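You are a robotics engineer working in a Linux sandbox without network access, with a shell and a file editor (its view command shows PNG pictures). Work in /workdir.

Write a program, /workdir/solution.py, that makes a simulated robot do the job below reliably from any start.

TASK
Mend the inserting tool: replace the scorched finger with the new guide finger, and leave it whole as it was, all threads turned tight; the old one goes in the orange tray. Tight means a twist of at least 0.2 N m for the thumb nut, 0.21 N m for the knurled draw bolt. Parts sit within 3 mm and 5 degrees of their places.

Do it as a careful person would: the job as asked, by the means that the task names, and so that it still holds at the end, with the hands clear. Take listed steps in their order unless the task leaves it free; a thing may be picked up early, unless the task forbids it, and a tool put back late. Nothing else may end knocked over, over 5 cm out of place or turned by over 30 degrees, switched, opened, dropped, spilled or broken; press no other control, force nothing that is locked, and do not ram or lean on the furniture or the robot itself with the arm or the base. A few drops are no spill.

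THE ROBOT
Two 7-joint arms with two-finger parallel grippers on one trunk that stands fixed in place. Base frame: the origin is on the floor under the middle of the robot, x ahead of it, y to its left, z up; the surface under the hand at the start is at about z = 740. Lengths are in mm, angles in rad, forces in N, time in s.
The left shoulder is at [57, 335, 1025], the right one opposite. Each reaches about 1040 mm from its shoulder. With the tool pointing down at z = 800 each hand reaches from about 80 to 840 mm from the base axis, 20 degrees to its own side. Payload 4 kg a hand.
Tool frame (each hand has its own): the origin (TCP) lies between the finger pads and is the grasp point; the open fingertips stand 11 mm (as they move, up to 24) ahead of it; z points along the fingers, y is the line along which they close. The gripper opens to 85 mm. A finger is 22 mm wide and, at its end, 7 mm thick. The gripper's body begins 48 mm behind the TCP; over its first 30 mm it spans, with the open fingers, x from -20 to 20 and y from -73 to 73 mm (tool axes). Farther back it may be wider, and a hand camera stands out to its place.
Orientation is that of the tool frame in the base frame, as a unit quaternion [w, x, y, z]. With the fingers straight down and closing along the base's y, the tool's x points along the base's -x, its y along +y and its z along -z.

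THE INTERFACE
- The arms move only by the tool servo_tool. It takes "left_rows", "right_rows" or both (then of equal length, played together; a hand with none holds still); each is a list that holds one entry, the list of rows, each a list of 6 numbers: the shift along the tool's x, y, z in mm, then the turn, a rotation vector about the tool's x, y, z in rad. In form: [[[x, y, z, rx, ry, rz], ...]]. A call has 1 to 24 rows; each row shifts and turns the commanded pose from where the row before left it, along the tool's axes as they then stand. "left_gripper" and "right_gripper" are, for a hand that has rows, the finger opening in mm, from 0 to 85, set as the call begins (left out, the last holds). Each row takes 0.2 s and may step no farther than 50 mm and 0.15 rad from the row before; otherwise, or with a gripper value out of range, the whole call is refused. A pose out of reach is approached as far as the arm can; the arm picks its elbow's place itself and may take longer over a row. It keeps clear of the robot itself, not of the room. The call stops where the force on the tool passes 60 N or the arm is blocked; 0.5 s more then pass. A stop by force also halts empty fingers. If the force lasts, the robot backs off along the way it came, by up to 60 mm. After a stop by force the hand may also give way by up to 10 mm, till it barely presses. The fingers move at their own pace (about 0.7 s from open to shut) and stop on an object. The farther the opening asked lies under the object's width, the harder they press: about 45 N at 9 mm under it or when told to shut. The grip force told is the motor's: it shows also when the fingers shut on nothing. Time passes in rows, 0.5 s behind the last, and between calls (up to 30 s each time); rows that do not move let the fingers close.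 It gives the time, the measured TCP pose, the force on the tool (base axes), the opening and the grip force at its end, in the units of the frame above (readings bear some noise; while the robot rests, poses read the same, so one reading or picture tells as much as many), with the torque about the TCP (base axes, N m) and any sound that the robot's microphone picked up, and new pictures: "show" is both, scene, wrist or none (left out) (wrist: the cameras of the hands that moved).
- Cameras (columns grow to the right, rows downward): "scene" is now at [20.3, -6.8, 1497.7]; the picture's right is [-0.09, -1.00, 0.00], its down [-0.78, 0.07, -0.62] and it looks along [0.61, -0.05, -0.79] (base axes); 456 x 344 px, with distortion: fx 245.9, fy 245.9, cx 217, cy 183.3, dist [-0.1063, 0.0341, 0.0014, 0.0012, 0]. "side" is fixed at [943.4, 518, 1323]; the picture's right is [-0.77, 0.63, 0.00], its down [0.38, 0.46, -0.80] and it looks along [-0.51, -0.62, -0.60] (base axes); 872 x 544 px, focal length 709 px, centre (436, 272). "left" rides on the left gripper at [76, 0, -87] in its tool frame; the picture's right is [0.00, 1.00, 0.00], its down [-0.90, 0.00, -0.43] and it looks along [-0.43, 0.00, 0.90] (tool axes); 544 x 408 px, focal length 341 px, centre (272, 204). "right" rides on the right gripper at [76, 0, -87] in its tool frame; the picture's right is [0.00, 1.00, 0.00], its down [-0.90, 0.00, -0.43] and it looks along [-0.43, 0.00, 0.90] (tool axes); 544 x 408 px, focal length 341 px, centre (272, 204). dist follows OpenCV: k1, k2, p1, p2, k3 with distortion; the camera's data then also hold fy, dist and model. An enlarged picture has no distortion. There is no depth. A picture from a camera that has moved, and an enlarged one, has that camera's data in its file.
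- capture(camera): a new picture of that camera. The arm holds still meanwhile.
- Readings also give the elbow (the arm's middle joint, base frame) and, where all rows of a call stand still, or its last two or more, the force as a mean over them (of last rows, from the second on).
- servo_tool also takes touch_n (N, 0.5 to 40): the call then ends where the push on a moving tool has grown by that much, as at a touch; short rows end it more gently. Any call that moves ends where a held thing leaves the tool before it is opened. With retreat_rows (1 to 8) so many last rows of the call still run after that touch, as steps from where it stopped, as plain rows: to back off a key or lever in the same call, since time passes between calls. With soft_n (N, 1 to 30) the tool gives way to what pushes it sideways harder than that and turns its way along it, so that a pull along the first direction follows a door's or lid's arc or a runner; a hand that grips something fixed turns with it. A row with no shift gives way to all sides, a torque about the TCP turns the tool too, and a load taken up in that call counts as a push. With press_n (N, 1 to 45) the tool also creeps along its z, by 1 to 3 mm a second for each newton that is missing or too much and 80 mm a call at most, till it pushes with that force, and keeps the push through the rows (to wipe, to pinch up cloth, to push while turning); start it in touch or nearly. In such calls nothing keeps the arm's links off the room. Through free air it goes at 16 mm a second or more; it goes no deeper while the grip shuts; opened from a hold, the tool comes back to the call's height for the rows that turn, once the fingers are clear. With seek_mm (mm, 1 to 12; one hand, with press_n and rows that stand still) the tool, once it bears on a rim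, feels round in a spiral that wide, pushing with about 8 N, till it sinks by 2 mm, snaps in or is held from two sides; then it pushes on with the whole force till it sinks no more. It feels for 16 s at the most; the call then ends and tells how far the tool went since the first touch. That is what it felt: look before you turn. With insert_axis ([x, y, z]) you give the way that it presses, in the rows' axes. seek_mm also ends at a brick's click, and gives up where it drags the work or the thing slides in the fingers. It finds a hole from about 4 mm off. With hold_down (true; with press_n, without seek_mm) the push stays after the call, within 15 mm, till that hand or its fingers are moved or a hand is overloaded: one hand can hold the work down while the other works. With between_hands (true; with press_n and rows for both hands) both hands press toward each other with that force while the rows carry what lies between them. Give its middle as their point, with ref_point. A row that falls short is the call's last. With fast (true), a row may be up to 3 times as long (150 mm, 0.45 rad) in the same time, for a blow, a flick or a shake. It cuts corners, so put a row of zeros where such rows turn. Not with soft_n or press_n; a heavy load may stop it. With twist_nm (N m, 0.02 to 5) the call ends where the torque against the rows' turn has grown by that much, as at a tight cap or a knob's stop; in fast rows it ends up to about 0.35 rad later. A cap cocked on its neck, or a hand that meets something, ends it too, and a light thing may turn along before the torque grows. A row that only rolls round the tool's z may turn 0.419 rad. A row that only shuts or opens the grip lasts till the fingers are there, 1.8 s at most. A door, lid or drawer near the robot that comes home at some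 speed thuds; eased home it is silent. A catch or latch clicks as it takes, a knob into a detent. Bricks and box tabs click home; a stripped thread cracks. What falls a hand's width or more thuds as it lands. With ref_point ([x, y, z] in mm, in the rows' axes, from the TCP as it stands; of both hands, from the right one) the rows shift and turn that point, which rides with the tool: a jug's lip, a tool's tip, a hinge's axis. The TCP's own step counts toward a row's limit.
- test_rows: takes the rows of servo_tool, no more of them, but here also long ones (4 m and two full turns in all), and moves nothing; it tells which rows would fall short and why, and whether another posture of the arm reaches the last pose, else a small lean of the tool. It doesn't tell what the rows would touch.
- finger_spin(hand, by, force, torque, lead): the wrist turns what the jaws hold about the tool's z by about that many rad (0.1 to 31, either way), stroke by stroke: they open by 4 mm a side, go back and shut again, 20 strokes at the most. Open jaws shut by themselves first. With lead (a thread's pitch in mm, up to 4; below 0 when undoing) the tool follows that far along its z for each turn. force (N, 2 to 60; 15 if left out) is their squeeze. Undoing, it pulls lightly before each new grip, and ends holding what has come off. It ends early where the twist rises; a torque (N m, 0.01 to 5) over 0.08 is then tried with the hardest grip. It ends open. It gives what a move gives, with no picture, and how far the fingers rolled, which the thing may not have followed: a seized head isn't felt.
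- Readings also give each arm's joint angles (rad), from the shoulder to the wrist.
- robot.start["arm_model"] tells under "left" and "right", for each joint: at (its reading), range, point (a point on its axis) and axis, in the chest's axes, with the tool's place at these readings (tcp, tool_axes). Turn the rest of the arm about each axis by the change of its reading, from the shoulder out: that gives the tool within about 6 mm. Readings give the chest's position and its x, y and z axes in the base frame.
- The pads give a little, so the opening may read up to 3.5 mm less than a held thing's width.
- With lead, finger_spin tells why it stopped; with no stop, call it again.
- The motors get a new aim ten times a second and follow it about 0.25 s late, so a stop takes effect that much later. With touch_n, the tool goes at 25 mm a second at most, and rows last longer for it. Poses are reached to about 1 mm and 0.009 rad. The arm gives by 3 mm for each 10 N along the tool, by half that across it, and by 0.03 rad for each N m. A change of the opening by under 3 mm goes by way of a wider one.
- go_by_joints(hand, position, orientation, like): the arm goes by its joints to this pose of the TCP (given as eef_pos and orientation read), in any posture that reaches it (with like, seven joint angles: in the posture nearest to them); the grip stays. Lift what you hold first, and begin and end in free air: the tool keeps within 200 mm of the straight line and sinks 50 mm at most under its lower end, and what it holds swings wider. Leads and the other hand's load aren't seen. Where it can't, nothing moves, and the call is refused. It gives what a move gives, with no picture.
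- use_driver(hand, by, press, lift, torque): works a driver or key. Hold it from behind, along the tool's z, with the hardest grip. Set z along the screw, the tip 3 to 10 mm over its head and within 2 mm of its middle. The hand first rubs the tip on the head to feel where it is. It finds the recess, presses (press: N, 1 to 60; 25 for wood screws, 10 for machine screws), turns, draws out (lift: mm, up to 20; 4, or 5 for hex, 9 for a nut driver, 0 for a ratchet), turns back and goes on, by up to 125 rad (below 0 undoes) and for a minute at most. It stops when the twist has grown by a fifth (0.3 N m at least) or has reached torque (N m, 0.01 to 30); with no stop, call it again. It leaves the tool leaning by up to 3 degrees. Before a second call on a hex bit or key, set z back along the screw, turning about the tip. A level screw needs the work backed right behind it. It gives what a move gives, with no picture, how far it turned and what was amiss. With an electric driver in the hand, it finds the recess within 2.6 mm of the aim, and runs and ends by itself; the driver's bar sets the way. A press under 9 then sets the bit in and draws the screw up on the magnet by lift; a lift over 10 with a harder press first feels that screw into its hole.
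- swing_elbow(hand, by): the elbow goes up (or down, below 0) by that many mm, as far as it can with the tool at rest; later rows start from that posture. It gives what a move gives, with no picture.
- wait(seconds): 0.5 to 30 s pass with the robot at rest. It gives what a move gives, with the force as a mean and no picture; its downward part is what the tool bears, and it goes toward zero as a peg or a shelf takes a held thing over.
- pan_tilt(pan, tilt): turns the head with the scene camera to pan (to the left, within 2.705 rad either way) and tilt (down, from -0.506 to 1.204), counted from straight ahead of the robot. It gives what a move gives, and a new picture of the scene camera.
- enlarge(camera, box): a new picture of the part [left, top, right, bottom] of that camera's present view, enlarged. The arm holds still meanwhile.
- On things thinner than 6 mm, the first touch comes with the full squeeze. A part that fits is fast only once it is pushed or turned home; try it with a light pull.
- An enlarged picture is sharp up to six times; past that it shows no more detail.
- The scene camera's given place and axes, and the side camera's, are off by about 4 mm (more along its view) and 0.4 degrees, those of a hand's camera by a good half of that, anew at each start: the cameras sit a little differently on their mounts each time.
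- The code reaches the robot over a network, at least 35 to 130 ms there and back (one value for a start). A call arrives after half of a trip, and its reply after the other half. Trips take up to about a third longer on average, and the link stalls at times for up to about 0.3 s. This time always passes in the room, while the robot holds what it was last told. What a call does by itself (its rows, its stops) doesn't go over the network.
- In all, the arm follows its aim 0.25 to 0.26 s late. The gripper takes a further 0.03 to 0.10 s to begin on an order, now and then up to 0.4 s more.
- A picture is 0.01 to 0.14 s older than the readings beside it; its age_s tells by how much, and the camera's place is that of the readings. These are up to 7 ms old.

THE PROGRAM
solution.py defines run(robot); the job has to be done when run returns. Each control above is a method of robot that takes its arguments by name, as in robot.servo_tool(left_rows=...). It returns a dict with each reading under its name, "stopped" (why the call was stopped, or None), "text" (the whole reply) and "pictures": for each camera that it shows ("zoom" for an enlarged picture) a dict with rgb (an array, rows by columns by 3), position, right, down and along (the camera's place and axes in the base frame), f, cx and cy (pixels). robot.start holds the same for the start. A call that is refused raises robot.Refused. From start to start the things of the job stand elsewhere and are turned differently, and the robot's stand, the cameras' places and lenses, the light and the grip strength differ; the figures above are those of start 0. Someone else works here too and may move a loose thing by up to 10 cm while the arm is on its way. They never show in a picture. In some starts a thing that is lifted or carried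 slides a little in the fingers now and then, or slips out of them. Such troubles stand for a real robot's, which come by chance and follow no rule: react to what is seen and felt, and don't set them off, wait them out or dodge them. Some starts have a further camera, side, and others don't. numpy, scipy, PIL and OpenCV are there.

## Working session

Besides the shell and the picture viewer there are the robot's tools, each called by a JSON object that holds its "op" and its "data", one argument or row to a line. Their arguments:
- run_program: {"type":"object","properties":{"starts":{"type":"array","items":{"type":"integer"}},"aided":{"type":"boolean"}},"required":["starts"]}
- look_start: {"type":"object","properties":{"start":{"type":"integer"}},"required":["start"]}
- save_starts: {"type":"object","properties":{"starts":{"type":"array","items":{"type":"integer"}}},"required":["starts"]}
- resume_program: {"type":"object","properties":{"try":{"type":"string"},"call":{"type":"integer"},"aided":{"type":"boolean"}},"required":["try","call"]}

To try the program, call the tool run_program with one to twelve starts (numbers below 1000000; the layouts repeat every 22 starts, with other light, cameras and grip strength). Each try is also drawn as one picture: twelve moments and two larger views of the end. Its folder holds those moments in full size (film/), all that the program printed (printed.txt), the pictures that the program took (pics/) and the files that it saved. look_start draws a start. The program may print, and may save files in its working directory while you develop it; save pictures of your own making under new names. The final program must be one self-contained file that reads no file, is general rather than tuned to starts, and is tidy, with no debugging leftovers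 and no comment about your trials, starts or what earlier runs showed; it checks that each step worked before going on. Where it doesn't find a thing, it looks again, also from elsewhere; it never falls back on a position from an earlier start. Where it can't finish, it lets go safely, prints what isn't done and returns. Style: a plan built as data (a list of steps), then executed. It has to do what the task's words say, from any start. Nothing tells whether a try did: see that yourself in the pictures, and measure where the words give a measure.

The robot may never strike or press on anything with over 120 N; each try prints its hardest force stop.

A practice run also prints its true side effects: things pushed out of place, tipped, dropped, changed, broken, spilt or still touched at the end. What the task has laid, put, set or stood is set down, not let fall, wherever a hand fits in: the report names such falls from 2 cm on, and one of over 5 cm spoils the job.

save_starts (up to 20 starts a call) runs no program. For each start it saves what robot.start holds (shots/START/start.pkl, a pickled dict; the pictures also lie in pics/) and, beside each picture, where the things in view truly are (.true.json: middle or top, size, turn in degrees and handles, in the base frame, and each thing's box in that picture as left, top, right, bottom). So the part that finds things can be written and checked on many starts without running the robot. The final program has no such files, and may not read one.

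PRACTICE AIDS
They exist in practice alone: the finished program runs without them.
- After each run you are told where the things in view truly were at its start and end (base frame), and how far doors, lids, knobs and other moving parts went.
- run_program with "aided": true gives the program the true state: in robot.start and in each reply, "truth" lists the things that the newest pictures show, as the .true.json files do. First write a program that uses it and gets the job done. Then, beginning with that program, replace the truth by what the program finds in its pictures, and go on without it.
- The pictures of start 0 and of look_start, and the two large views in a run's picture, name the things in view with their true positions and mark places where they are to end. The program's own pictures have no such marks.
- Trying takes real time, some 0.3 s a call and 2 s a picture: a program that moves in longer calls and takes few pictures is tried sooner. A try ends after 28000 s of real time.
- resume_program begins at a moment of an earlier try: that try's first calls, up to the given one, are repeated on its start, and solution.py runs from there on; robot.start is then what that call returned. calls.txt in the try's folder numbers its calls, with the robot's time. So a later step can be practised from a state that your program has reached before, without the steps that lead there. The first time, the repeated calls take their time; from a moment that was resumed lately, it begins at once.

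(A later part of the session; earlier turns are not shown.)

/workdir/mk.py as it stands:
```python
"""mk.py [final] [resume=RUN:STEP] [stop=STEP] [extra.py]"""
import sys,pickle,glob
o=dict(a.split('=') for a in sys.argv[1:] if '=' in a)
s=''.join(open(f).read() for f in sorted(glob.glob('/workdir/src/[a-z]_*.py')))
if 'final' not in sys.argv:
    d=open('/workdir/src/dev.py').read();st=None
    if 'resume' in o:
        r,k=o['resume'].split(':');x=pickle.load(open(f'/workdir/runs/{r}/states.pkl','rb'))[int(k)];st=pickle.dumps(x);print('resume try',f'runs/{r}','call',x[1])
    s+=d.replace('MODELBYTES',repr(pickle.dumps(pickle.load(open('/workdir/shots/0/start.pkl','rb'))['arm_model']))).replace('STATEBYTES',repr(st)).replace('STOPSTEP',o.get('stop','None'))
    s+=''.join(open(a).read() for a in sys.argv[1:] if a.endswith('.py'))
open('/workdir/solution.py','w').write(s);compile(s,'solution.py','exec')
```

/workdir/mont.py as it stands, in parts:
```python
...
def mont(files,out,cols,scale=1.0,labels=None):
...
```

{"op": "run_program", "data": {
  "starts": [104,105,106,107,108,109,110,111,112,113,114,115]
}}

```text
start 104: the program ran to its end; ended at 1250 s after 619 calls; force stops 0; side effects: none; picture: runs/052_start104/film.png
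truly, at the start (base frame, mm): guide finger middle [730.0, 62.0, 797.0], turned -15.0 degrees; guide finger middle [725.0, 81.0, 797.0], turned 45.0 degrees; guide finger middle [605.0, -124.0, 783.0], turned -135.0 degrees; guide finger middle [691.0, 72.0, 797.0], turned 165.0 degrees; clamp ring middle [711.0, 67.0, 784.0], turned -135.0 degrees; bronze stripper middle [711.0, 67.0, 814.0], turned -135.0 degrees; guide cap middle [711.0, 67.0, 839.0], turned -135.0 degrees; thumb nut middle [755.0, 111.0, 798.0], turned -135.0 degrees; thumb nut middle [667.0, 23.0, 799.0], turned -135.0 degrees; knurled draw bolt middle [711.0, 67.0, 818.0], turned -135.0 degrees; scorched finger middle [705.0, 86.0, 797.0], turned 105.0 degrees; orange tray top [435.0, -110.0, 744.0], turned -135.0 degrees; orange tray middle [435.0, -110.0, 755.0], turned -135.0 degrees
truly, at the end (base frame, mm): guide finger middle [696.0, 53.0, 797.0], turned -135.0 degrees; guide finger middle [716.0, 48.0, 797.0], turned -75.0 degrees; guide finger middle [730.0, 62.0, 797.0], turned -15.0 degrees; guide finger middle [725.0, 82.0, 797.0], turned 45.0 degrees; guide finger middle [706.0, 87.0, 797.0], turned 105.0 degrees; guide finger middle [691.0, 72.0, 797.0], turned 165.0 degrees; clamp ring middle [711.0, 68.0, 784.0], turned -135.0 degrees; bronze stripper middle [711.0, 67.0, 814.0], turned -133.0 degrees; guide cap middle [711.0, 68.0, 839.0], turned -135.0 degrees; thumb nut middle [755.0, 111.0, 798.0], turned -139.0 degrees; thumb nut middle [667.0, 23.0, 798.0], turned 26.0 degrees; knurled draw bolt middle [711.0, 67.0, 818.0], turned -28.0 degrees; scorched finger middle [432.0, -110.0, 747.0], turned -22.0 degrees; orange tray top [435.0, -110.0, 744.0], turned -135.0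 degrees
the second nut does not go in; gripping it anew
The tool is mended.

start 105: the program ran to its end; ended at 1052 s after 514 calls; force stops 0; side effects: none; picture: runs/052_start105/film.png
truly, at the start (base frame, mm): guide finger middle [455.0, 130.0, 797.0], turned -90.0 degrees; guide finger middle [472.0, 140.0, 797.0], turned -30.0 degrees; guide finger middle [472.0, 160.0, 797.0], turned 30.0 degrees; guide finger middle [455.0, 170.0, 797.0], turned 90.0 degrees; guide finger middle [515.0, -60.0, 783.0], turned -90.0 degrees; guide finger middle [438.0, 140.0, 797.0], turned -150.0 degrees; clamp ring middle [455.0, 150.0, 784.0], turned -90.0 degrees; bronze stripper middle [455.0, 150.0, 814.0], turned -90.0 degrees; guide cap middle [455.0, 150.0, 839.0], turned -90.0 degrees; thumb nut middle [455.0, 212.0, 798.0], turned -90.0 degrees; thumb nut middle [455.0, 88.0, 799.0], turned -90.0 degrees; knurled draw bolt middle [455.0, 150.0, 818.0], turned -90.0 degrees; scorched finger middle [438.0, 160.0, 797.0], turned 150.0 degrees; orange tray top [400.0, -23.0, 744.0], turned -168.0 degrees; orange tray middle [400.0, -23.0, 755.0], turned -168.0 degrees; inserting tool leaflet middle [719.0, 211.0, 873.0], turned -103.0 degrees
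truly, at the end (base frame, mm): guide finger middle [455.0, 130.0, 797.0], turned -90.0 degrees; guide finger middle [472.0, 160.0, 797.0], turned 30.0 degrees; guide finger middle [455.0, 171.0, 797.0], turned 90.0 degrees; guide finger middle [437.0, 161.0, 797.0], turned 150.0 degrees; guide finger middle [437.0, 140.0, 797.0], turned -150.0 degrees; clamp ring middle [455.0, 150.0, 784.0], turned -90.0 degrees; bronze stripper middle [455.0, 151.0, 814.0], turned -89.0 degrees; guide cap middle [455.0, 151.0, 839.0], turned -90.0 degrees; thumb nut middle [455.0, 212.0, 798.0], turned 142.0 degrees; thumb nut middle [455.0, 88.0, 798.0], turned -20.0 degrees; knurled draw bolt middle [455.0, 150.0, 818.0], turned 20.0 degrees; scorched finger middle [399.0, -25.0, 747.0], turned 135.0 degrees; orange tray top [400.0, -23.0, 744.0], turned -168.0 degrees; cross screwdriver middle [320.0, 840.0, 755.0], turned 86.0 degrees
The tool is mended.

start 106: the program ran to its end; ended at 1167 s after 529 calls; force stops 0; side effects: none; picture: runs/052_start106/film.png
truly, at the start (base frame, mm): guide finger middle [725.0, 81.0, 797.0], turned 45.0 degrees; guide finger middle [605.0, -124.0, 783.0], turned -135.0 degrees; guide finger middle [691.0, 72.0, 797.0], turned 165.0 degrees; clamp ring middle [711.0, 67.0, 784.0], turned -135.0 degrees; bronze stripper middle [711.0, 67.0, 814.0], turned -135.0 degrees; guide cap middle [711.0, 67.0, 839.0], turned -135.0 degrees; thumb nut middle [755.0, 111.0, 798.0], turned -135.0 degrees; thumb nut middle [667.0, 23.0, 799.0], turned -135.0 degrees; knurled draw bolt middle [711.0, 67.0, 818.0], turned -135.0 degrees; scorched finger middle [705.0, 86.0, 797.0], turned 105.0 degrees; orange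 tray top [435.0, -110.0, 744.0], turned -135.0 degrees; orange tray middle [435.0, -110.0, 755.0], turned -135.0 degrees; inserting tool leaflet middle [928.0, -82.0, 873.0], turned -119.0 degrees
truly, at the end (base frame, mm): guide finger middle [696.0, 53.0, 797.0], turned -135.0 degrees; guide finger middle [716.0, 48.0, 797.0], turned -75.0 degrees; guide finger middle [725.0, 82.0, 797.0], turned 45.0 degrees; guide finger middle [705.0, 87.0, 797.0], turned 105.0 degrees; guide finger middle [691.0, 72.0, 797.0], turned 165.0 degrees; clamp ring middle [711.0, 67.0, 784.0], turned -135.0 degrees; bronze stripper middle [711.0, 67.0, 814.0], turned -133.0 degrees; guide cap middle [711.0, 67.0, 839.0], turned -135.0 degrees; thumb nut middle [755.0, 111.0, 798.0], turned 132.0 degrees; thumb nut middle [667.0, 23.0, 798.0], turned -69.0 degrees; knurled draw bolt middle [711.0, 67.0, 818.0], turned -25.0 degrees; scorched finger middle [430.0, -115.0, 747.0], turned -43.0 degrees; orange tray top [435.0, -110.0, 744.0], turned -135.0 degrees
The tool is mended.

start 107: the program ran to its end; ended at 1232 s after 630 calls; force stops 0; side effects: none; picture: runs/052_start107/film.png
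truly, at the start (base frame, mm): guide finger middle [555.0, 30.0, 797.0], turned -90.0 degrees; guide finger middle [572.0, 40.0, 797.0], turned -30.0 degrees; guide finger middle [572.0, 60.0, 797.0], turned 30.0 degrees; guide finger middle [555.0, 70.0, 797.0], turned 90.0 degrees; guide finger middle [615.0, -160.0, 783.0], turned -90.0 degrees; guide finger middle [538.0, 40.0, 797.0], turned -150.0 degrees; clamp ring middle [555.0, 50.0, 784.0], turned -90.0 degrees; bronze stripper middle [555.0, 50.0, 814.0], turned -90.0 degrees; guide cap middle [555.0, 50.0, 839.0], turned -90.0 degrees; thumb nut middle [555.0, 112.0, 798.0], turned -90.0 degrees; thumb nut middle [555.0, -12.0, 799.0], turned -90.0 degrees; knurled draw bolt middle [555.0, 50.0, 818.0], turned -90.0 degrees; scorched finger middle [538.0, 60.0, 797.0], turned 150.0 degrees; orange tray top [610.0, -260.0, 746.0], turned 98.0 degrees; orange tray middle [610.0, -260.0, 757.0], turned 98.0 degrees; through screw middle [515.0, 607.0, 784.0], turned -90.0 degrees
truly, at the end (base frame, mm): guide finger middle [555.0, 30.0, 797.0], turned -90.0 degrees; guide finger middle [537.0, 60.0, 797.0], turned 150.0 degrees; guide finger middle [537.0, 40.0, 797.0], turned -150.0 degrees; clamp ring middle [555.0, 50.0, 784.0], turned -90.0 degrees; bronze stripper middle [555.0, 50.0, 814.0], turned -78.0 degrees; guide cap middle [555.0, 50.0, 839.0], turned -90.0 degrees; thumb nut middle [555.0, 112.0, 798.0], turned 172.0 degrees; thumb nut middle [555.0, -12.0, 798.0], turned 44.0 degrees; knurled draw bolt middle [555.0, 50.0, 818.0], turned 20.0 degrees; scorched finger middle [611.0, -264.0, 750.0], turned 85.0 degrees; orange tray top [610.0, -260.0, 746.0], turned 98.0 degrees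; through screw middle [515.0, 607.0, 784.0], turned -90.0 degrees; through screw middle [515.0, 633.0, 784.0], turned -90.0 degrees; cross screwdriver middle [420.0, 740.0, 755.0], turned 86.0 degrees
the stripper slipped out of the hand; trying again
the draw bolt slipped out of the hand; trying again
The tool is mended.

start 108: the program ran to its end; ended at 1203 s after 566 calls; force stops 1, the hardest at 60 N; side effects: none; picture: runs/052_start108/film.png
truly, at the start (base frame, mm): guide finger middle [705.0, 120.0, 797.0], turned 90.0 degrees; guide finger middle [765.0, -110.0, 783.0], turned -90.0 degrees; clamp ring middle [705.0, 100.0, 784.0], turned -90.0 degrees; bronze stripper middle [705.0, 100.0, 814.0], turned -90.0 degrees; guide cap middle [705.0, 100.0, 839.0], turned -90.0 degrees; thumb nut middle [705.0, 162.0, 798.0], turned -90.0 degrees; thumb nut middle [705.0, 38.0, 799.0], turned -90.0 degrees; knurled draw bolt middle [705.0, 100.0, 818.0], turned -90.0 degrees; scorched finger middle [688.0, 110.0, 797.0], turned 150.0 degrees; orange tray top [770.0, -207.0, 747.0], turned 82.0 degrees; orange tray middle [770.0, -208.0, 758.0], turned 82.0 degrees
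truly, at the end (base frame, mm): guide finger middle [705.0, 80.0, 797.0], turned -90.0 degrees; guide finger middle [705.0, 120.0, 797.0], turned 87.0 degrees; guide finger middle [687.0, 110.0, 797.0], turned -30.0 degrees; guide finger middle [687.0, 90.0, 797.0], turned -150.0 degrees; clamp ring middle [704.0, 100.0, 784.0], turned -90.0 degrees; bronze stripper middle [705.0, 100.0, 814.0], turned -91.0 degrees; guide cap middle [705.0, 100.0, 839.0], turned -91.0 degrees; thumb nut middle [705.0, 162.0, 798.0], turned 141.0 degrees; thumb nut middle [705.0, 38.0, 798.0], turned 63.0 degrees; knurled draw bolt middle [705.0, 100.0, 818.0], turned 40.0 degrees; scorched finger middle [774.0, -211.0, 751.0], turned -155.0 degrees; orange tray top [770.0, -207.0, 747.0], turned 82.0 degrees
The tool is mended.

start 109: the program ran to its end; ended at 1048 s after 516 calls; force stops 0; side effects: none; picture: runs/052_start109/film.png
truly, at the start (base frame, mm): guide finger middle [630.0, -405.0, 797.0], turned 180.0 degrees; guide finger middle [640.0, -422.0, 797.0], turned -120.0 degrees; guide finger middle [660.0, -422.0, 797.0], turned -60.0 degrees; guide finger middle [670.0, -405.0, 797.0], turned 0.0 degrees; guide finger middle [440.0, -465.0, 783.0], turned 180.0 degrees; guide finger middle [640.0, -388.0, 797.0], turned 120.0 degrees; clamp ring middle [650.0, -405.0, 784.0], turned 180.0 degrees; bronze stripper middle [650.0, -405.0, 814.0], turned -180.0 degrees; guide cap middle [650.0, -405.0, 839.0], turned 180.0 degrees; thumb nut middle [712.0, -405.0, 798.0], turned 180.0 degrees; thumb nut middle [588.0, -405.0, 799.0], turned -180.0 degrees; knurled draw bolt middle [650.0, -405.0, 818.0], turned 180.0 degrees; scorched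 finger middle [660.0, -388.0, 797.0], turned 60.0 degrees; orange tray top [460.0, -356.0, 744.0], turned -17.0 degrees; orange tray middle [460.0, -356.0, 755.0], turned -17.0 degrees; inserting tool leaflet middle [710.0, -649.0, 873.0], turned -175.0 degrees
truly, at the end (base frame, mm): guide finger middle [660.0, -422.0, 797.0], turned -60.0 degrees; guide finger middle [671.0, -405.0, 797.0], turned 0.0 degrees; guide finger middle [660.0, -387.0, 797.0], turned 60.0 degrees; guide finger middle [640.0, -387.0, 797.0], turned 121.0 degrees; clamp ring middle [650.0, -404.0, 784.0], turned 180.0 degrees; bronze stripper middle [650.0, -405.0, 814.0], turned -178.0 degrees; guide cap middle [651.0, -404.0, 839.0], turned -180.0 degrees; thumb nut middle [712.0, -405.0, 798.0], turned 3.0 degrees; thumb nut middle [588.0, -405.0, 798.0], turned -40.0 degrees; knurled draw bolt middle [650.0, -405.0, 818.0], turned -66.0 degrees; scorched finger middle [455.0, -361.0, 747.0], turned 135.0 degrees; orange tray top [460.0, -356.0, 744.0], turned -17.0 degrees
The tool is mended.

start 110: the program ran to its end; ended at 1256 s after 632 calls; force stops 0; side effects: none; picture: runs/052_start110/film.png
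truly, at the start (base frame, mm): guide finger middle [605.0, 80.0, 797.0], turned -90.0 degrees; guide finger middle [622.0, 110.0, 797.0], turned 30.0 degrees; guide finger middle [605.0, 120.0, 797.0], turned 90.0 degrees; guide finger middle [665.0, -110.0, 783.0], turned -90.0 degrees; guide finger middle [588.0, 90.0, 797.0], turned -150.0 degrees; clamp ring middle [605.0, 100.0, 784.0], turned -90.0 degrees; bronze stripper middle [605.0, 100.0, 814.0], turned -90.0 degrees; guide cap middle [605.0, 100.0, 839.0], turned -90.0 degrees; thumb nut middle [605.0, 162.0, 798.0], turned -90.0 degrees; thumb nut middle [605.0, 38.0, 799.0], turned -90.0 degrees; knurled draw bolt middle [605.0, 100.0, 818.0], turned -90.0 degrees; scorched finger middle [588.0, 110.0, 797.0], turned 150.0 degrees; orange tray top [564.0, -111.0, 744.0], turned -5.0 degrees; orange tray middle [564.0, -111.0, 755.0], turned -5.0 degrees; through screw middle [565.0, 657.0, 784.0], turned -90.0 degrees
truly, at the end (base frame, mm): guide finger middle [605.0, 80.0, 797.0], turned -90.0 degrees; guide finger middle [622.0, 110.0, 797.0], turned 30.0 degrees; guide finger middle [605.0, 120.0, 797.0], turned 90.0 degrees; guide finger middle [587.0, 110.0, 797.0], turned 150.0 degrees; guide finger middle [587.0, 90.0, 797.0], turned -147.0 degrees; clamp ring middle [604.0, 100.0, 784.0], turned -90.0 degrees; bronze stripper middle [605.0, 100.0, 814.0], turned -91.0 degrees; guide cap middle [605.0, 101.0, 839.0], turned -90.0 degrees; thumb nut middle [605.0, 162.0, 798.0], turned 152.0 degrees; thumb nut middle [605.0, 38.0, 798.0], turned 72.0 degrees; knurled draw bolt middle [605.0, 100.0, 818.0], turned 60.0 degrees; scorched finger middle [562.0, -118.0, 747.0], turned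 157.0 degrees; orange tray top [564.0, -111.0, 744.0], turned -5.0 degrees
the first nut slipped out of the hand; trying again
The tool is mended.

start 111: the program ran to its end; ended at 1143 s after 548 calls; force stops 0; side effects: none; picture: runs/052_start111/film.png
truly, at the start (base frame, mm): guide finger middle [555.0, 30.0, 797.0], turned -90.0 degrees; guide finger middle [572.0, 40.0, 797.0], turned -30.0 degrees; guide finger middle [572.0, 60.0, 797.0], turned 30.0 degrees; guide finger middle [555.0, 70.0, 797.0], turned 90.0 degrees; guide finger middle [615.0, -160.0, 783.0], turned -90.0 degrees; guide finger middle [538.0, 40.0, 797.0], turned -150.0 degrees; clamp ring middle [555.0, 50.0, 784.0], turned -90.0 degrees; bronze stripper middle [555.0, 50.0, 814.0], turned -90.0 degrees; guide cap middle [555.0, 50.0, 839.0], turned -90.0 degrees; thumb nut middle [555.0, 112.0, 798.0], turned -90.0 degrees; thumb nut middle [555.0, -12.0, 799.0], turned -90.0 degrees; knurled draw bolt middle [555.0, 50.0, 818.0], turned -90.0 degrees; scorched finger middle [538.0, 60.0, 797.0], turned 150.0 degrees; orange tray top [500.0, -93.0, 744.0], turned -10.0 degrees; orange tray middle [500.0, -93.0, 755.0], turned -10.0 degrees; through screw middle [515.0, 607.0, 784.0], turned -90.0 degrees
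truly, at the end (base frame, mm): guide finger middle [555.0, 30.0, 797.0], turned -90.0 degrees; guide finger middle [572.0, 40.0, 797.0], turned -30.0 degrees; guide finger middle [537.0, 60.0, 797.0], turned 150.0 degrees; guide finger middle [537.0, 40.0, 797.0], turned -149.0 degrees; clamp ring middle [555.0, 50.0, 784.0], turned -90.0 degrees; bronze stripper middle [555.0, 50.0, 814.0], turned -85.0 degrees; guide cap middle [555.0, 50.0, 839.0], turned 6.0 degrees; thumb nut middle [555.0, 112.0, 798.0], turned 56.0 degrees; thumb nut middle [555.0, -12.0, 798.0], turned -64.0 degrees; knurled draw bolt middle [555.0, 50.0, 818.0], turned 3.0 degrees; scorched finger middle [496.0, -97.0, 747.0], turned 136.0 degrees; orange tray top [500.0, -93.0, 744.0], turned -10.0 degrees; through screw middle [515.0, 607.0, 784.0], turned -90.0 degrees; through screw middle [515.0, 633.0, 784.0], turned -90.0 degrees; cross screwdriver middle [420.0, 740.0, 755.0], turned 86.0 degrees
the guide cap slipped out of the hand; trying again
the stripper slipped out of the hand; trying again
The tool is mended.

start 112: the program ran to its end; ended at 1074 s after 563 calls; force stops 0; side effects: none; picture: runs/052_start112/film.png
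truly, at the start (base frame, mm): guide finger middle [455.0, 670.0, 797.0], turned 90.0 degrees; guide finger middle [515.0, 440.0, 783.0], turned -90.0 degrees; guide finger middle [437.0, 640.0, 797.0], turned -150.0 degrees; clamp ring middle [455.0, 650.0, 784.0], turned -90.0 degrees; bronze stripper middle [455.0, 650.0, 814.0], turned -90.0 degrees; guide cap middle [455.0, 650.0, 839.0], turned -90.0 degrees; thumb nut middle [455.0, 712.0, 798.0], turned -90.0 degrees; thumb nut middle [455.0, 588.0, 799.0], turned -90.0 degrees; knurled draw bolt middle [455.0, 650.0, 818.0], turned -90.0 degrees; scorched finger middle [437.0, 660.0, 797.0], turned 150.0 degrees; orange tray top [385.0, 330.0, 744.0], turned -90.0 degrees; orange tray middle [385.0, 330.0, 755.0], turned -90.0 degrees; inserting tool leaflet middle [722.0, 699.0, 873.0], turned -96.0 degrees
truly, at the end (base frame, mm): guide finger middle [455.0, 630.0, 797.0], turned -90.0 degrees; guide finger middle [472.0, 640.0, 797.0], turned -30.0 degrees; guide finger middle [455.0, 671.0, 797.0], turned 90.0 degrees; guide finger middle [437.0, 660.0, 797.0], turned 150.0 degrees; guide finger middle [437.0, 640.0, 797.0], turned -150.0 degrees; clamp ring middle [455.0, 650.0, 784.0], turned -91.0 degrees; bronze stripper middle [455.0, 650.0, 814.0], turned -89.0 degrees; guide cap middle [455.0, 650.0, 839.0], turned -90.0 degrees; thumb nut middle [455.0, 712.0, 798.0], turned 164.0 degrees; thumb nut middle [455.0, 588.0, 798.0], turned 45.0 degrees; knurled draw bolt middle [455.0, 650.0, 818.0], turned 33.0 degrees; scorched finger middle [386.0, 328.0, 748.0], turned 67.0 degrees; orange tray top [385.0, 330.0, 744.0], turned -90.0 degrees; orange tray middle [385.0, 330.0, 755.0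], turned -90.0 degrees
the fingers did not find the clamp ring; trying again
The tool is mended.

start 113: the program ran to its end; ended at 1005 s after 495 calls; force stops 0; side effects: none; picture: runs/052_start113/film.png
truly, at the start (base frame, mm): guide finger middle [472.0, 660.0, 797.0], turned 30.0 degrees; guide finger middle [455.0, 670.0, 797.0], turned 90.0 degrees; guide finger middle [515.0, 440.0, 783.0], turned -90.0 degrees; guide finger middle [438.0, 640.0, 797.0], turned -150.0 degrees; clamp ring middle [455.0, 650.0, 784.0], turned -90.0 degrees; bronze stripper middle [455.0, 650.0, 814.0], turned -90.0 degrees; guide cap middle [455.0, 650.0, 839.0], turned -90.0 degrees; thumb nut middle [455.0, 712.0, 798.0], turned -90.0 degrees; thumb nut middle [455.0, 588.0, 799.0], turned -90.0 degrees; knurled draw bolt middle [455.0, 650.0, 818.0], turned -90.0 degrees; scorched finger middle [438.0, 660.0, 797.0], turned 150.0 degrees; orange tray top [385.0, 330.0, 744.0], turned -90.0 degrees; inserting tool leaflet middle [656.0, 640.0, 873.0], turned -89.0 degrees; orange tray middle [385.0, 330.0, 755.0], turned -90.0 degrees
truly, at the end (base frame, mm): guide finger middle [455.0, 630.0, 797.0], turned -90.0 degrees; guide finger middle [472.0, 640.0, 797.0], turned -30.0 degrees; guide finger middle [473.0, 660.0, 797.0], turned 30.0 degrees; guide finger middle [455.0, 671.0, 797.0], turned 90.0 degrees; guide finger middle [437.0, 660.0, 797.0], turned 150.0 degrees; guide finger middle [437.0, 640.0, 797.0], turned -150.0 degrees; clamp ring middle [454.0, 650.0, 784.0], turned -90.0 degrees; bronze stripper middle [455.0, 650.0, 814.0], turned -89.0 degrees; guide cap middle [455.0, 651.0, 839.0], turned -90.0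 degrees; thumb nut middle [455.0, 712.0, 798.0], turned 152.0 degrees; thumb nut middle [455.0, 588.0, 798.0], turned 46.0 degrees; knurled draw bolt middle [455.0, 650.0, 818.0], turned 13.0 degrees; scorched finger middle [384.0, 328.0, 748.0], turned 67.0 degrees; orange tray top [385.0, 330.0, 744.0], turned -90.0 degrees; orange tray middle [385.0, 330.0, 755.0], turned -90.0 degrees
The tool is mended.

start 114: the program ran to its end; ended at 725 s after 336 calls; force stops 0; side effects: none; picture: runs/052_start114/film.png
truly, at the start (base frame, mm): guide finger middle [696.0, 53.0, 797.0], turned -135.0 degrees; guide finger middle [730.0, 62.0, 797.0], turned -15.0 degrees; guide finger middle [725.0, 81.0, 797.0], turned 45.0 degrees; guide finger middle [605.0, -124.0, 783.0], turned -135.0 degrees; guide finger middle [691.0, 72.0, 797.0], turned 165.0 degrees; clamp ring middle [711.0, 67.0, 784.0], turned -135.0 degrees; bronze stripper middle [711.0, 67.0, 814.0], turned -135.0 degrees; guide cap middle [711.0, 67.0, 839.0], turned -135.0 degrees; thumb nut middle [754.0, 111.0, 798.0], turned -135.0 degrees; thumb nut middle [667.0, 23.0, 799.0], turned -135.0 degrees; knurled draw bolt middle [711.0, 67.0, 818.0], turned -135.0 degrees; scorched finger middle [705.0, 86.0, 797.0], turned 105.0 degrees; orange tray top [435.0, -110.0, 744.0], turned -135.0 degrees; orange tray middle [435.0, -110.0, 755.0], turned -135.0 degrees
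truly, at the end (base frame, mm): guide finger middle [697.0, 53.0, 797.0], turned -132.0 degrees; guide finger middle [716.0, 48.0, 797.0], turned -74.0 degrees; guide finger middle [730.0, 62.0, 797.0], turned -16.0 degrees; guide finger middle [725.0, 81.0, 797.0], turned 45.0 degrees; guide finger middle [706.0, 86.0, 797.0], turned 105.0 degrees; guide finger middle [692.0, 72.0, 797.0], turned 165.0 degrees; clamp ring middle [710.0, 67.0, 784.0], turned -135.0 degrees; bronze stripper middle [553.0, -5.0, 776.0], turned -135.0 degrees; guide cap middle [711.0, 255.0, 750.0], turned -135.0 degrees; thumb nut middle [752.0, 354.0, 748.0], turned 49.0 degrees; thumb nut middle [573.0, 74.0, 748.0], turned -13.0 degrees; knurled draw bolt middle [570.0, 155.0, 749.0], turned 136.0 degrees; scorched finger middle [433.0, -115.0, 748.0], turned 67.0 degrees; orange tray top [435.0, -110.0, 744.0], turned -135.0 degrees
the clamp ring does not go in; gripping it anew
the clamp ring slipped out of the hand; trying again
Stopped: the clamp ring is nowhere to be seen.
Not done: bring the clamp ring to the tool; bring the second nut to the tool; screw on the second nut; bring the first nut to the tool; screw on the first nut; check tight the second nut; bring the stripper to the tool; bring the guide cap to the tool; bring the draw bolt to the tool; screw on the draw bolt; inspect; withdraw.

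start 115: the program ran to its end; ended at 1239 s after 608 calls; force stops 0; side effects: none; picture: runs/052_start115/film.png
truly, at the start (base frame, mm): guide finger middle [696.0, 53.0, 797.0], turned -135.0 degrees; guide finger middle [716.0, 48.0, 797.0], turned -75.0 degrees; guide finger middle [730.0, 62.0, 797.0], turned -15.0 degrees; guide finger middle [725.0, 81.0, 797.0], turned 45.0 degrees; guide finger middle [605.0, -124.0, 783.0], turned -135.0 degrees; guide finger middle [691.0, 72.0, 797.0], turned 165.0 degrees; clamp ring middle [711.0, 67.0, 784.0], turned -135.0 degrees; bronze stripper middle [711.0, 67.0, 814.0], turned -135.0 degrees; guide cap middle [711.0, 67.0, 839.0], turned -135.0 degrees; thumb nut middle [755.0, 111.0, 798.0], turned -135.0 degrees; thumb nut middle [667.0, 23.0, 799.0], turned -135.0 degrees; knurled draw bolt middle [711.0, 67.0, 818.0], turned -135.0 degrees; scorched finger middle [705.0, 86.0, 797.0], turned 105.0 degrees; orange tray top [435.0, -110.0, 744.0], turned -135.0 degrees; orange tray middle [435.0, -110.0, 755.0], turned -135.0 degrees; inserting tool leaflet middle [870.0, -103.0, 873.0], turned -145.0 degrees
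truly, at the end (base frame, mm): guide finger middle [696.0, 53.0, 797.0], turned -135.0 degrees; guide finger middle [716.0, 48.0, 797.0], turned -75.0 degrees; guide finger middle [730.0, 62.0, 797.0], turned -15.0 degrees; guide finger middle [725.0, 82.0, 797.0], turned 45.0 degrees; guide finger middle [706.0, 87.0, 797.0], turned 105.0 degrees; guide finger middle [691.0, 73.0, 797.0], turned 165.0 degrees; clamp ring middle [710.0, 67.0, 784.0], turned -136.0 degrees; bronze stripper middle [711.0, 67.0, 814.0], turned -135.0 degrees; guide cap middle [711.0, 67.0, 839.0], turned -135.0 degrees; thumb nut middle [755.0, 111.0, 798.0], turned 104.0 degrees; thumb nut middle [667.0, 23.0, 798.0], turned 2.0 degrees; knurled draw bolt middle [711.0, 67.0, 818.0], turned -41.0 degrees; scorched finger middle [433.0, -112.0, 747.0], turned 135.0 degrees; orange tray top [435.0, -110.0, 744.0], turned -135.0 degrees
the clamp ring does not go in; gripping it anew
The tool is mended.
```

```bash
cd /workdir && ls runs/052_start114 runs/052_start114/film && ls runs/052_start114/pics | wc -l && cat runs/052_start114/printed.txt && tail -n 110 runs/052_start114/calls.txt | cut -c1-220
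```

```text
runs/052_start114:
calls.txt
film
film.png
pics
printed.txt
solution.py

runs/052_start114/film:
00_0s.png
01_20s.png
02_61s.png
03_90s.png
04_120s.png
05_176s.png
06_222s.png
07_316s.png
08_395s.png
09_491s.png
10_678s.png
11_725s.png
72
the clamp ring does not go in; gripping it anew
the clamp ring slipped out of the hand; trying again
Stopped: the clamp ring is nowhere to be seen.
Not done: bring the clamp ring to the tool; bring the second nut to the tool; screw on the second nut; bring the first nut to the tool; screw on the first nut; check tight the second nut; bring the stripper to the tool; bring the guide cap to the tool; bring the draw bolt to the tool; screw on the draw bolt; inspect; withdraw.
227 552.9 s servo_tool
228 554.8 s servo_tool
229 555.8 s servo_tool
230 557.2 s servo_tool
231 562.8 s servo_tool
232 562.9 s capture
233 565.6 s servo_tool
234 565.7 s capture
235 570.5 s servo_tool
236 570.6 s capture
237 573.9 s servo_tool
238 574.0 s capture
239 576.9 s servo_tool
240 579.1 s servo_tool
241 580.2 s servo_tool
242 584.0 s servo_tool
243 585.1 s servo_tool
244 589.5 s servo_tool
245 590.9 s servo_tool
246 594.5 s servo_tool
247 596.5 s servo_tool
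248 597.5 s servo_tool
249 599.4 s servo_tool
250 601.5 s servo_tool
251 601.7 s capture
252 603.4 s servo_tool
253 604.4 s servo_tool
254 606.4 s servo_tool
255 607.4 s servo_tool
256 609.1 s servo_tool
257 610.5 s servo_tool
258 612.0 s servo_tool
259 615.1 s servo_tool
260 616.5 s servo_tool
261 619.8 s servo_tool
262 621.3 s servo_tool
263 622.1 s servo_tool
264 623.5 s servo_tool
265 624.5 s servo_tool
266 625.2 s servo_tool
267 626.5 s servo_tool
268 627.3 s servo_tool
269 628.1 s servo_tool
270 629.5 s servo_tool
271 630.3 s servo_tool
272 631.3 s servo_tool
273 632.7 s servo_tool
274 633.5 s servo_tool
275 635.1 s servo_tool
276 636.4 s servo_tool
277 637.2 s servo_tool
278 638.0 s servo_tool
279 639.4 s servo_tool
280 640.2 s servo_tool
281 641.2 s servo_tool
282 642.5 s servo_tool
283 643.3 s servo_tool
284 644.1 s servo_tool
285 645.5 s servo_tool
286 646.3 s servo_tool
287 647.1 s servo_tool
288 648.5 s servo_tool
289 649.3 s servo_tool
290 650.1 s servo_tool
291 651.4 s servo_tool
292 652.3 s servo_tool
293 653.1 s servo_tool
294 654.8 s servo_tool
295 655.6 s servo_tool
296 656.4 s servo_tool
297 657.7 s servo_tool
298 658.5 s servo_tool
299 659.3 s servo_tool
300 660.5 s servo_tool
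301 661.4 s servo_tool
302 662.3 s servo_tool
303 663.7 s servo_tool
304 664.5 s servo_tool
305 665.3 s servo_tool
306 666.9 s servo_tool
307 667.7 s servo_tool
308 668.5 s servo_tool
309 670.0 s servo_tool
310 671.6 s servo_tool
311 673.4 s servo_tool
312 675.0 s servo_tool
313 676.2 s servo_tool
314 678.0 s servo_tool
315 678.1 s capture
316 681.0 s servo_tool
317 681.1 s capture
318 687.2 s servo_tool
319 687.3 s capture
320 690.6 s servo_tool
321 690.7 s capture
322 694.3 s servo_tool
323 694.4 s capture
324 699.3 s servo_tool
325 699.4 s capture
326 702.7 s servo_tool
327 702.8 s capture
328 707.8 s servo_tool
329 707.9 s capture
330 711.5 s servo_tool
331 711.6 s capture
332 717.1 s servo_tool
333 717.2 s capture
334 719.9 s servo_tool
335 721.1 s servo_tool
336 725.2 s servo_tool
```

View /workdir/runs/052_start114/film.png

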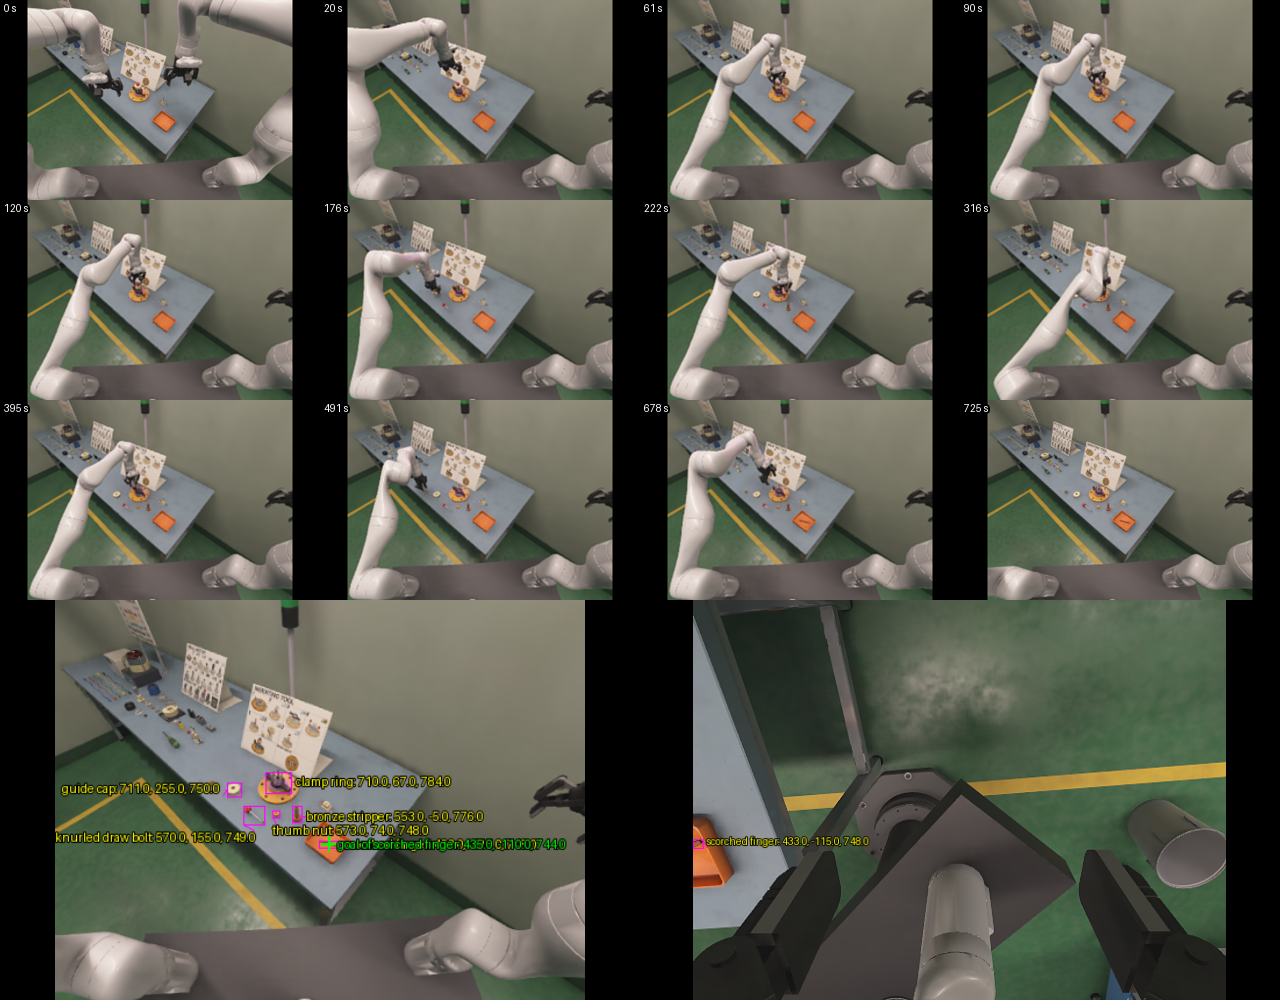

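```bash
cd /workdir && ls runs/052_start114/pics | tail -n 30 | tr '\n' ' '; cat pc.py; python3 pc.py 2 052_start114:238,251,315,317
```

```text
275_left.json 275_left.png 277_left.json 277_left.png 279_left.json 279_left.png 281_left.json 281_left.png 295_left.json 295_left.png 362_left.json 362_left.png 364_left.json 364_left.png 366_left.json 366_left.png 368_left.json 368_left.png 370_left.json 370_left.png 372_left.json 372_left.png 374_left.json 374_left.png 376_left.json 376_left.png 378_left.json 378_left.png 381_left.json 381_left.png import re,glob
def pic(run,call):
    L=re.findall(r'#(\d+) (?:capture|enlarge) (\w+)',open(f'/workdir/runs/{run}/log.txt').read())
    cam=dict(L)[str(call)];k=[int(n) for n,c in L if c==cam].index(call)
    return sorted(f for f in glob.glob(f'/workdir/runs/{run}/pics/*_{cam}.png') if '/000_' not in f)[k]
if __name__=='__main__':
    import sys;from mont import mont
    fs=[pic(a.split(':')[0],int(n)) for a in sys.argv[2:] for n in a.split(':')[1].split(',')]
    mont(fs,'/workdir/v/a.png',int(sys.argv[1]),1)Traceback (most recent call last):
  File "/workdir/pc.py", line 8, in <module>
    fs=[pic(a.split(':')[0],int(n)) for a in sys.argv[2:] for n in a.split(':')[1].split(',')]
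        ~~~^^^^^^^^^^^^^^^^^^^^^^^^
  File "/workdir/pc.py", line 3, in pic
    L=re.findall(r'#(\d+) (?:capture|enlarge) (\w+)',open(f'/workdir/runs/{run}/log.txt').read())
                                                     ~~~~^^^^^^^^^^^^^^^^^^^^^^^^^^^^^^^^
FileNotFoundError: [Errno 2] No such file or directory: '/workdir/runs/052_start114/log.txt'
```

View /workdir/v/a.png

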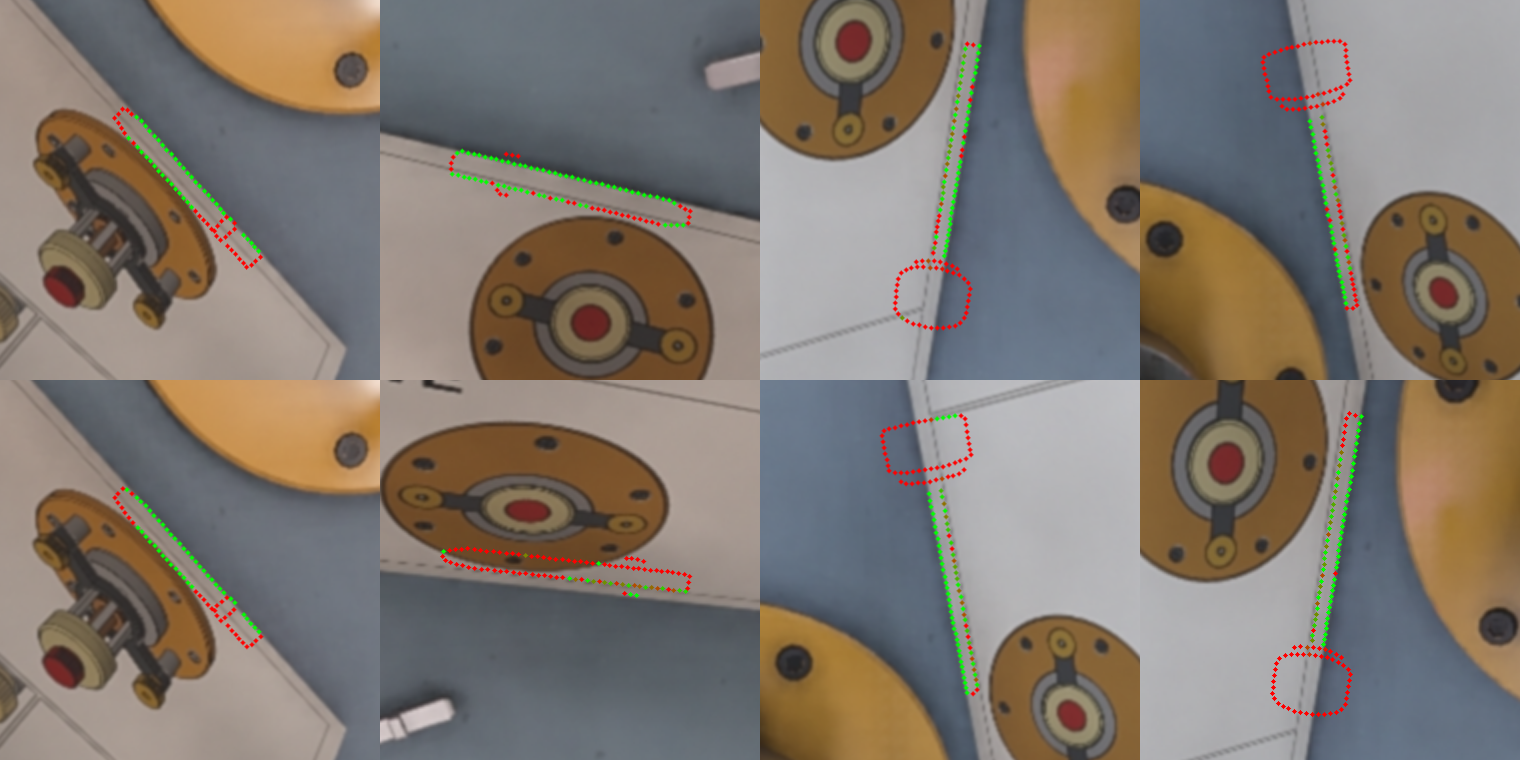

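```bash
cd /workdir && cat mont.py && python3 -c "
from mont import mont
mont([f'runs/052_start114/pics/{n}_left.png' for n in (281,295,362,364,366,368)],'v/a.png',3,1)"
```

```text
import sys,cv2,numpy as np
def mont(files,out,cols,scale=1.0,labels=None):
    ims=[cv2.imread(f) if isinstance(f,str) else f for f in files]
    ims=[cv2.resize(i,None,fx=scale,fy=scale,interpolation=cv2.INTER_AREA if scale<1 else cv2.INTER_CUBIC) for i in ims]
    h=max(i.shape[0] for i in ims);w=max(i.shape[1] for i in ims)
    rows=(len(ims)+cols-1)//cols
    M=np.zeros((rows*h,cols*w,3),np.uint8)
    for k,i in enumerate(ims):
        r,c=divmod(k,cols);M[r*h:r*h+i.shape[0],c*w:c*w+i.shape[1]]=i
        lab=labels[k] if labels else (files[k][-28:] if isinstance(files[k],str) else str(k))
        cv2.putText(M,lab,(c*w+3,r*h+14),0,0.45,(0,255,255),1)
    cv2.imwrite(out,M)
if __name__=='__main__':
    mont(sys.argv[4:],sys.argv[1],int(sys.argv[2]),float(sys.argv[3]))
```

View /workdir/v/a.png

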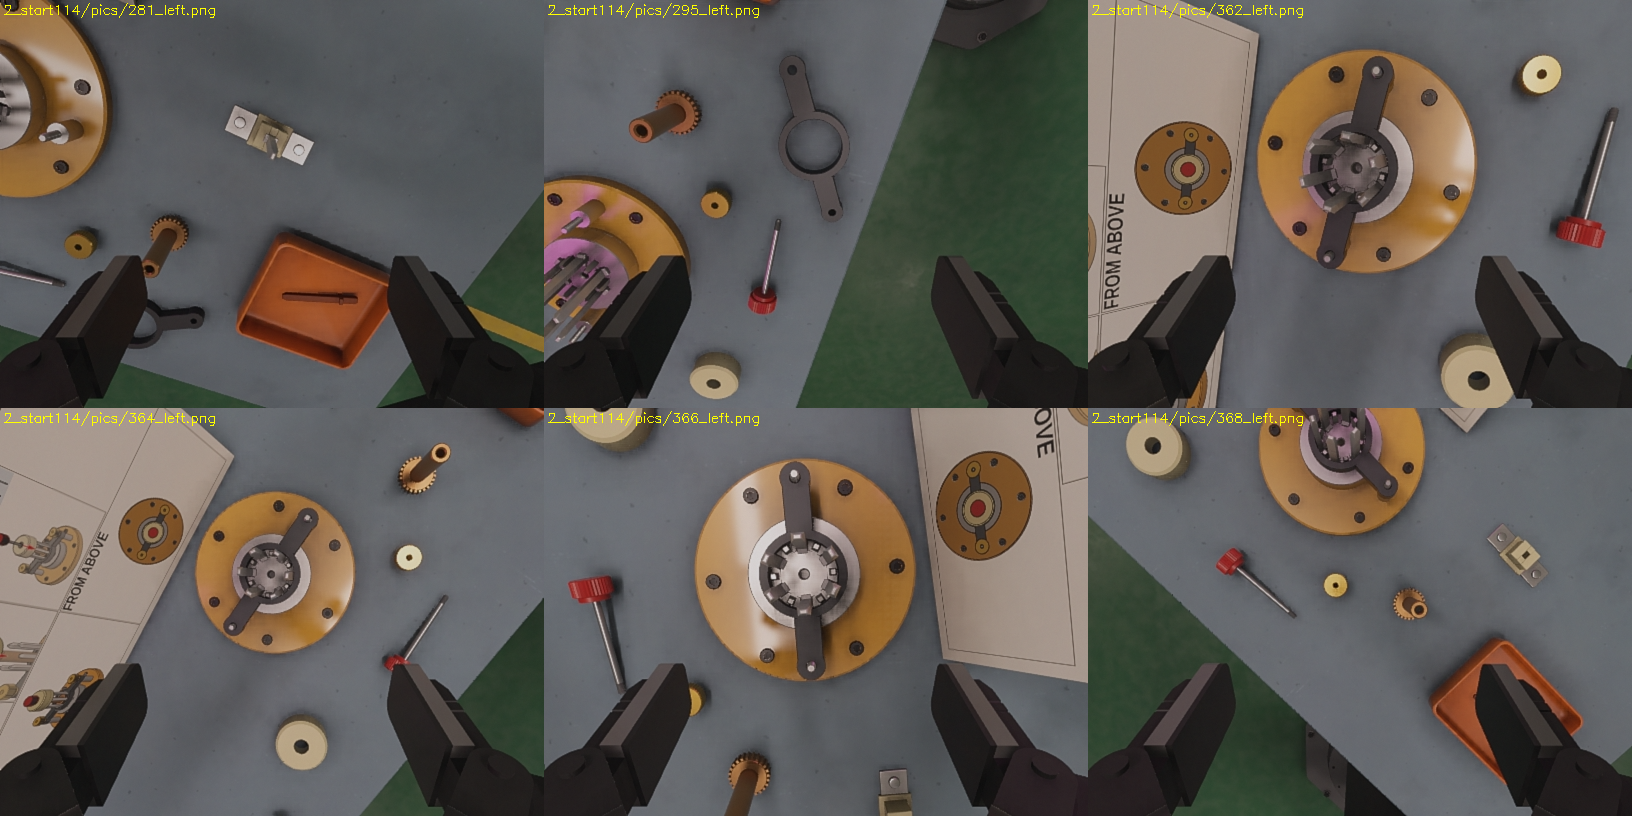

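```bash
cd /workdir && python3 mk.py && cat sl.sh && grep -v "servo_tool$\|capture$" runs/052_start108/calls.txt | head -20
```

```text
#!/bin/bash
# sl.sh run from to
awk -v a="^=== $2 " -v b="^=== $3 " '$0~a{f=1} $0~b{f=0} f' runs/$1/log.txt | sed -e 's/ el \[[^]]*\] \[[^]]*\]//' -e 's/stopped in row/STOP/' -e 's/([a-z]* hand): the force on the tool changed.*//' -e 's/([a-z]* hand): the torque grew.*/tq/' | cut -c1-${4:-175}
6 17.6 s go_by_joints
246 566.4 s go_by_joints
274 621.8 s go_by_joints
```

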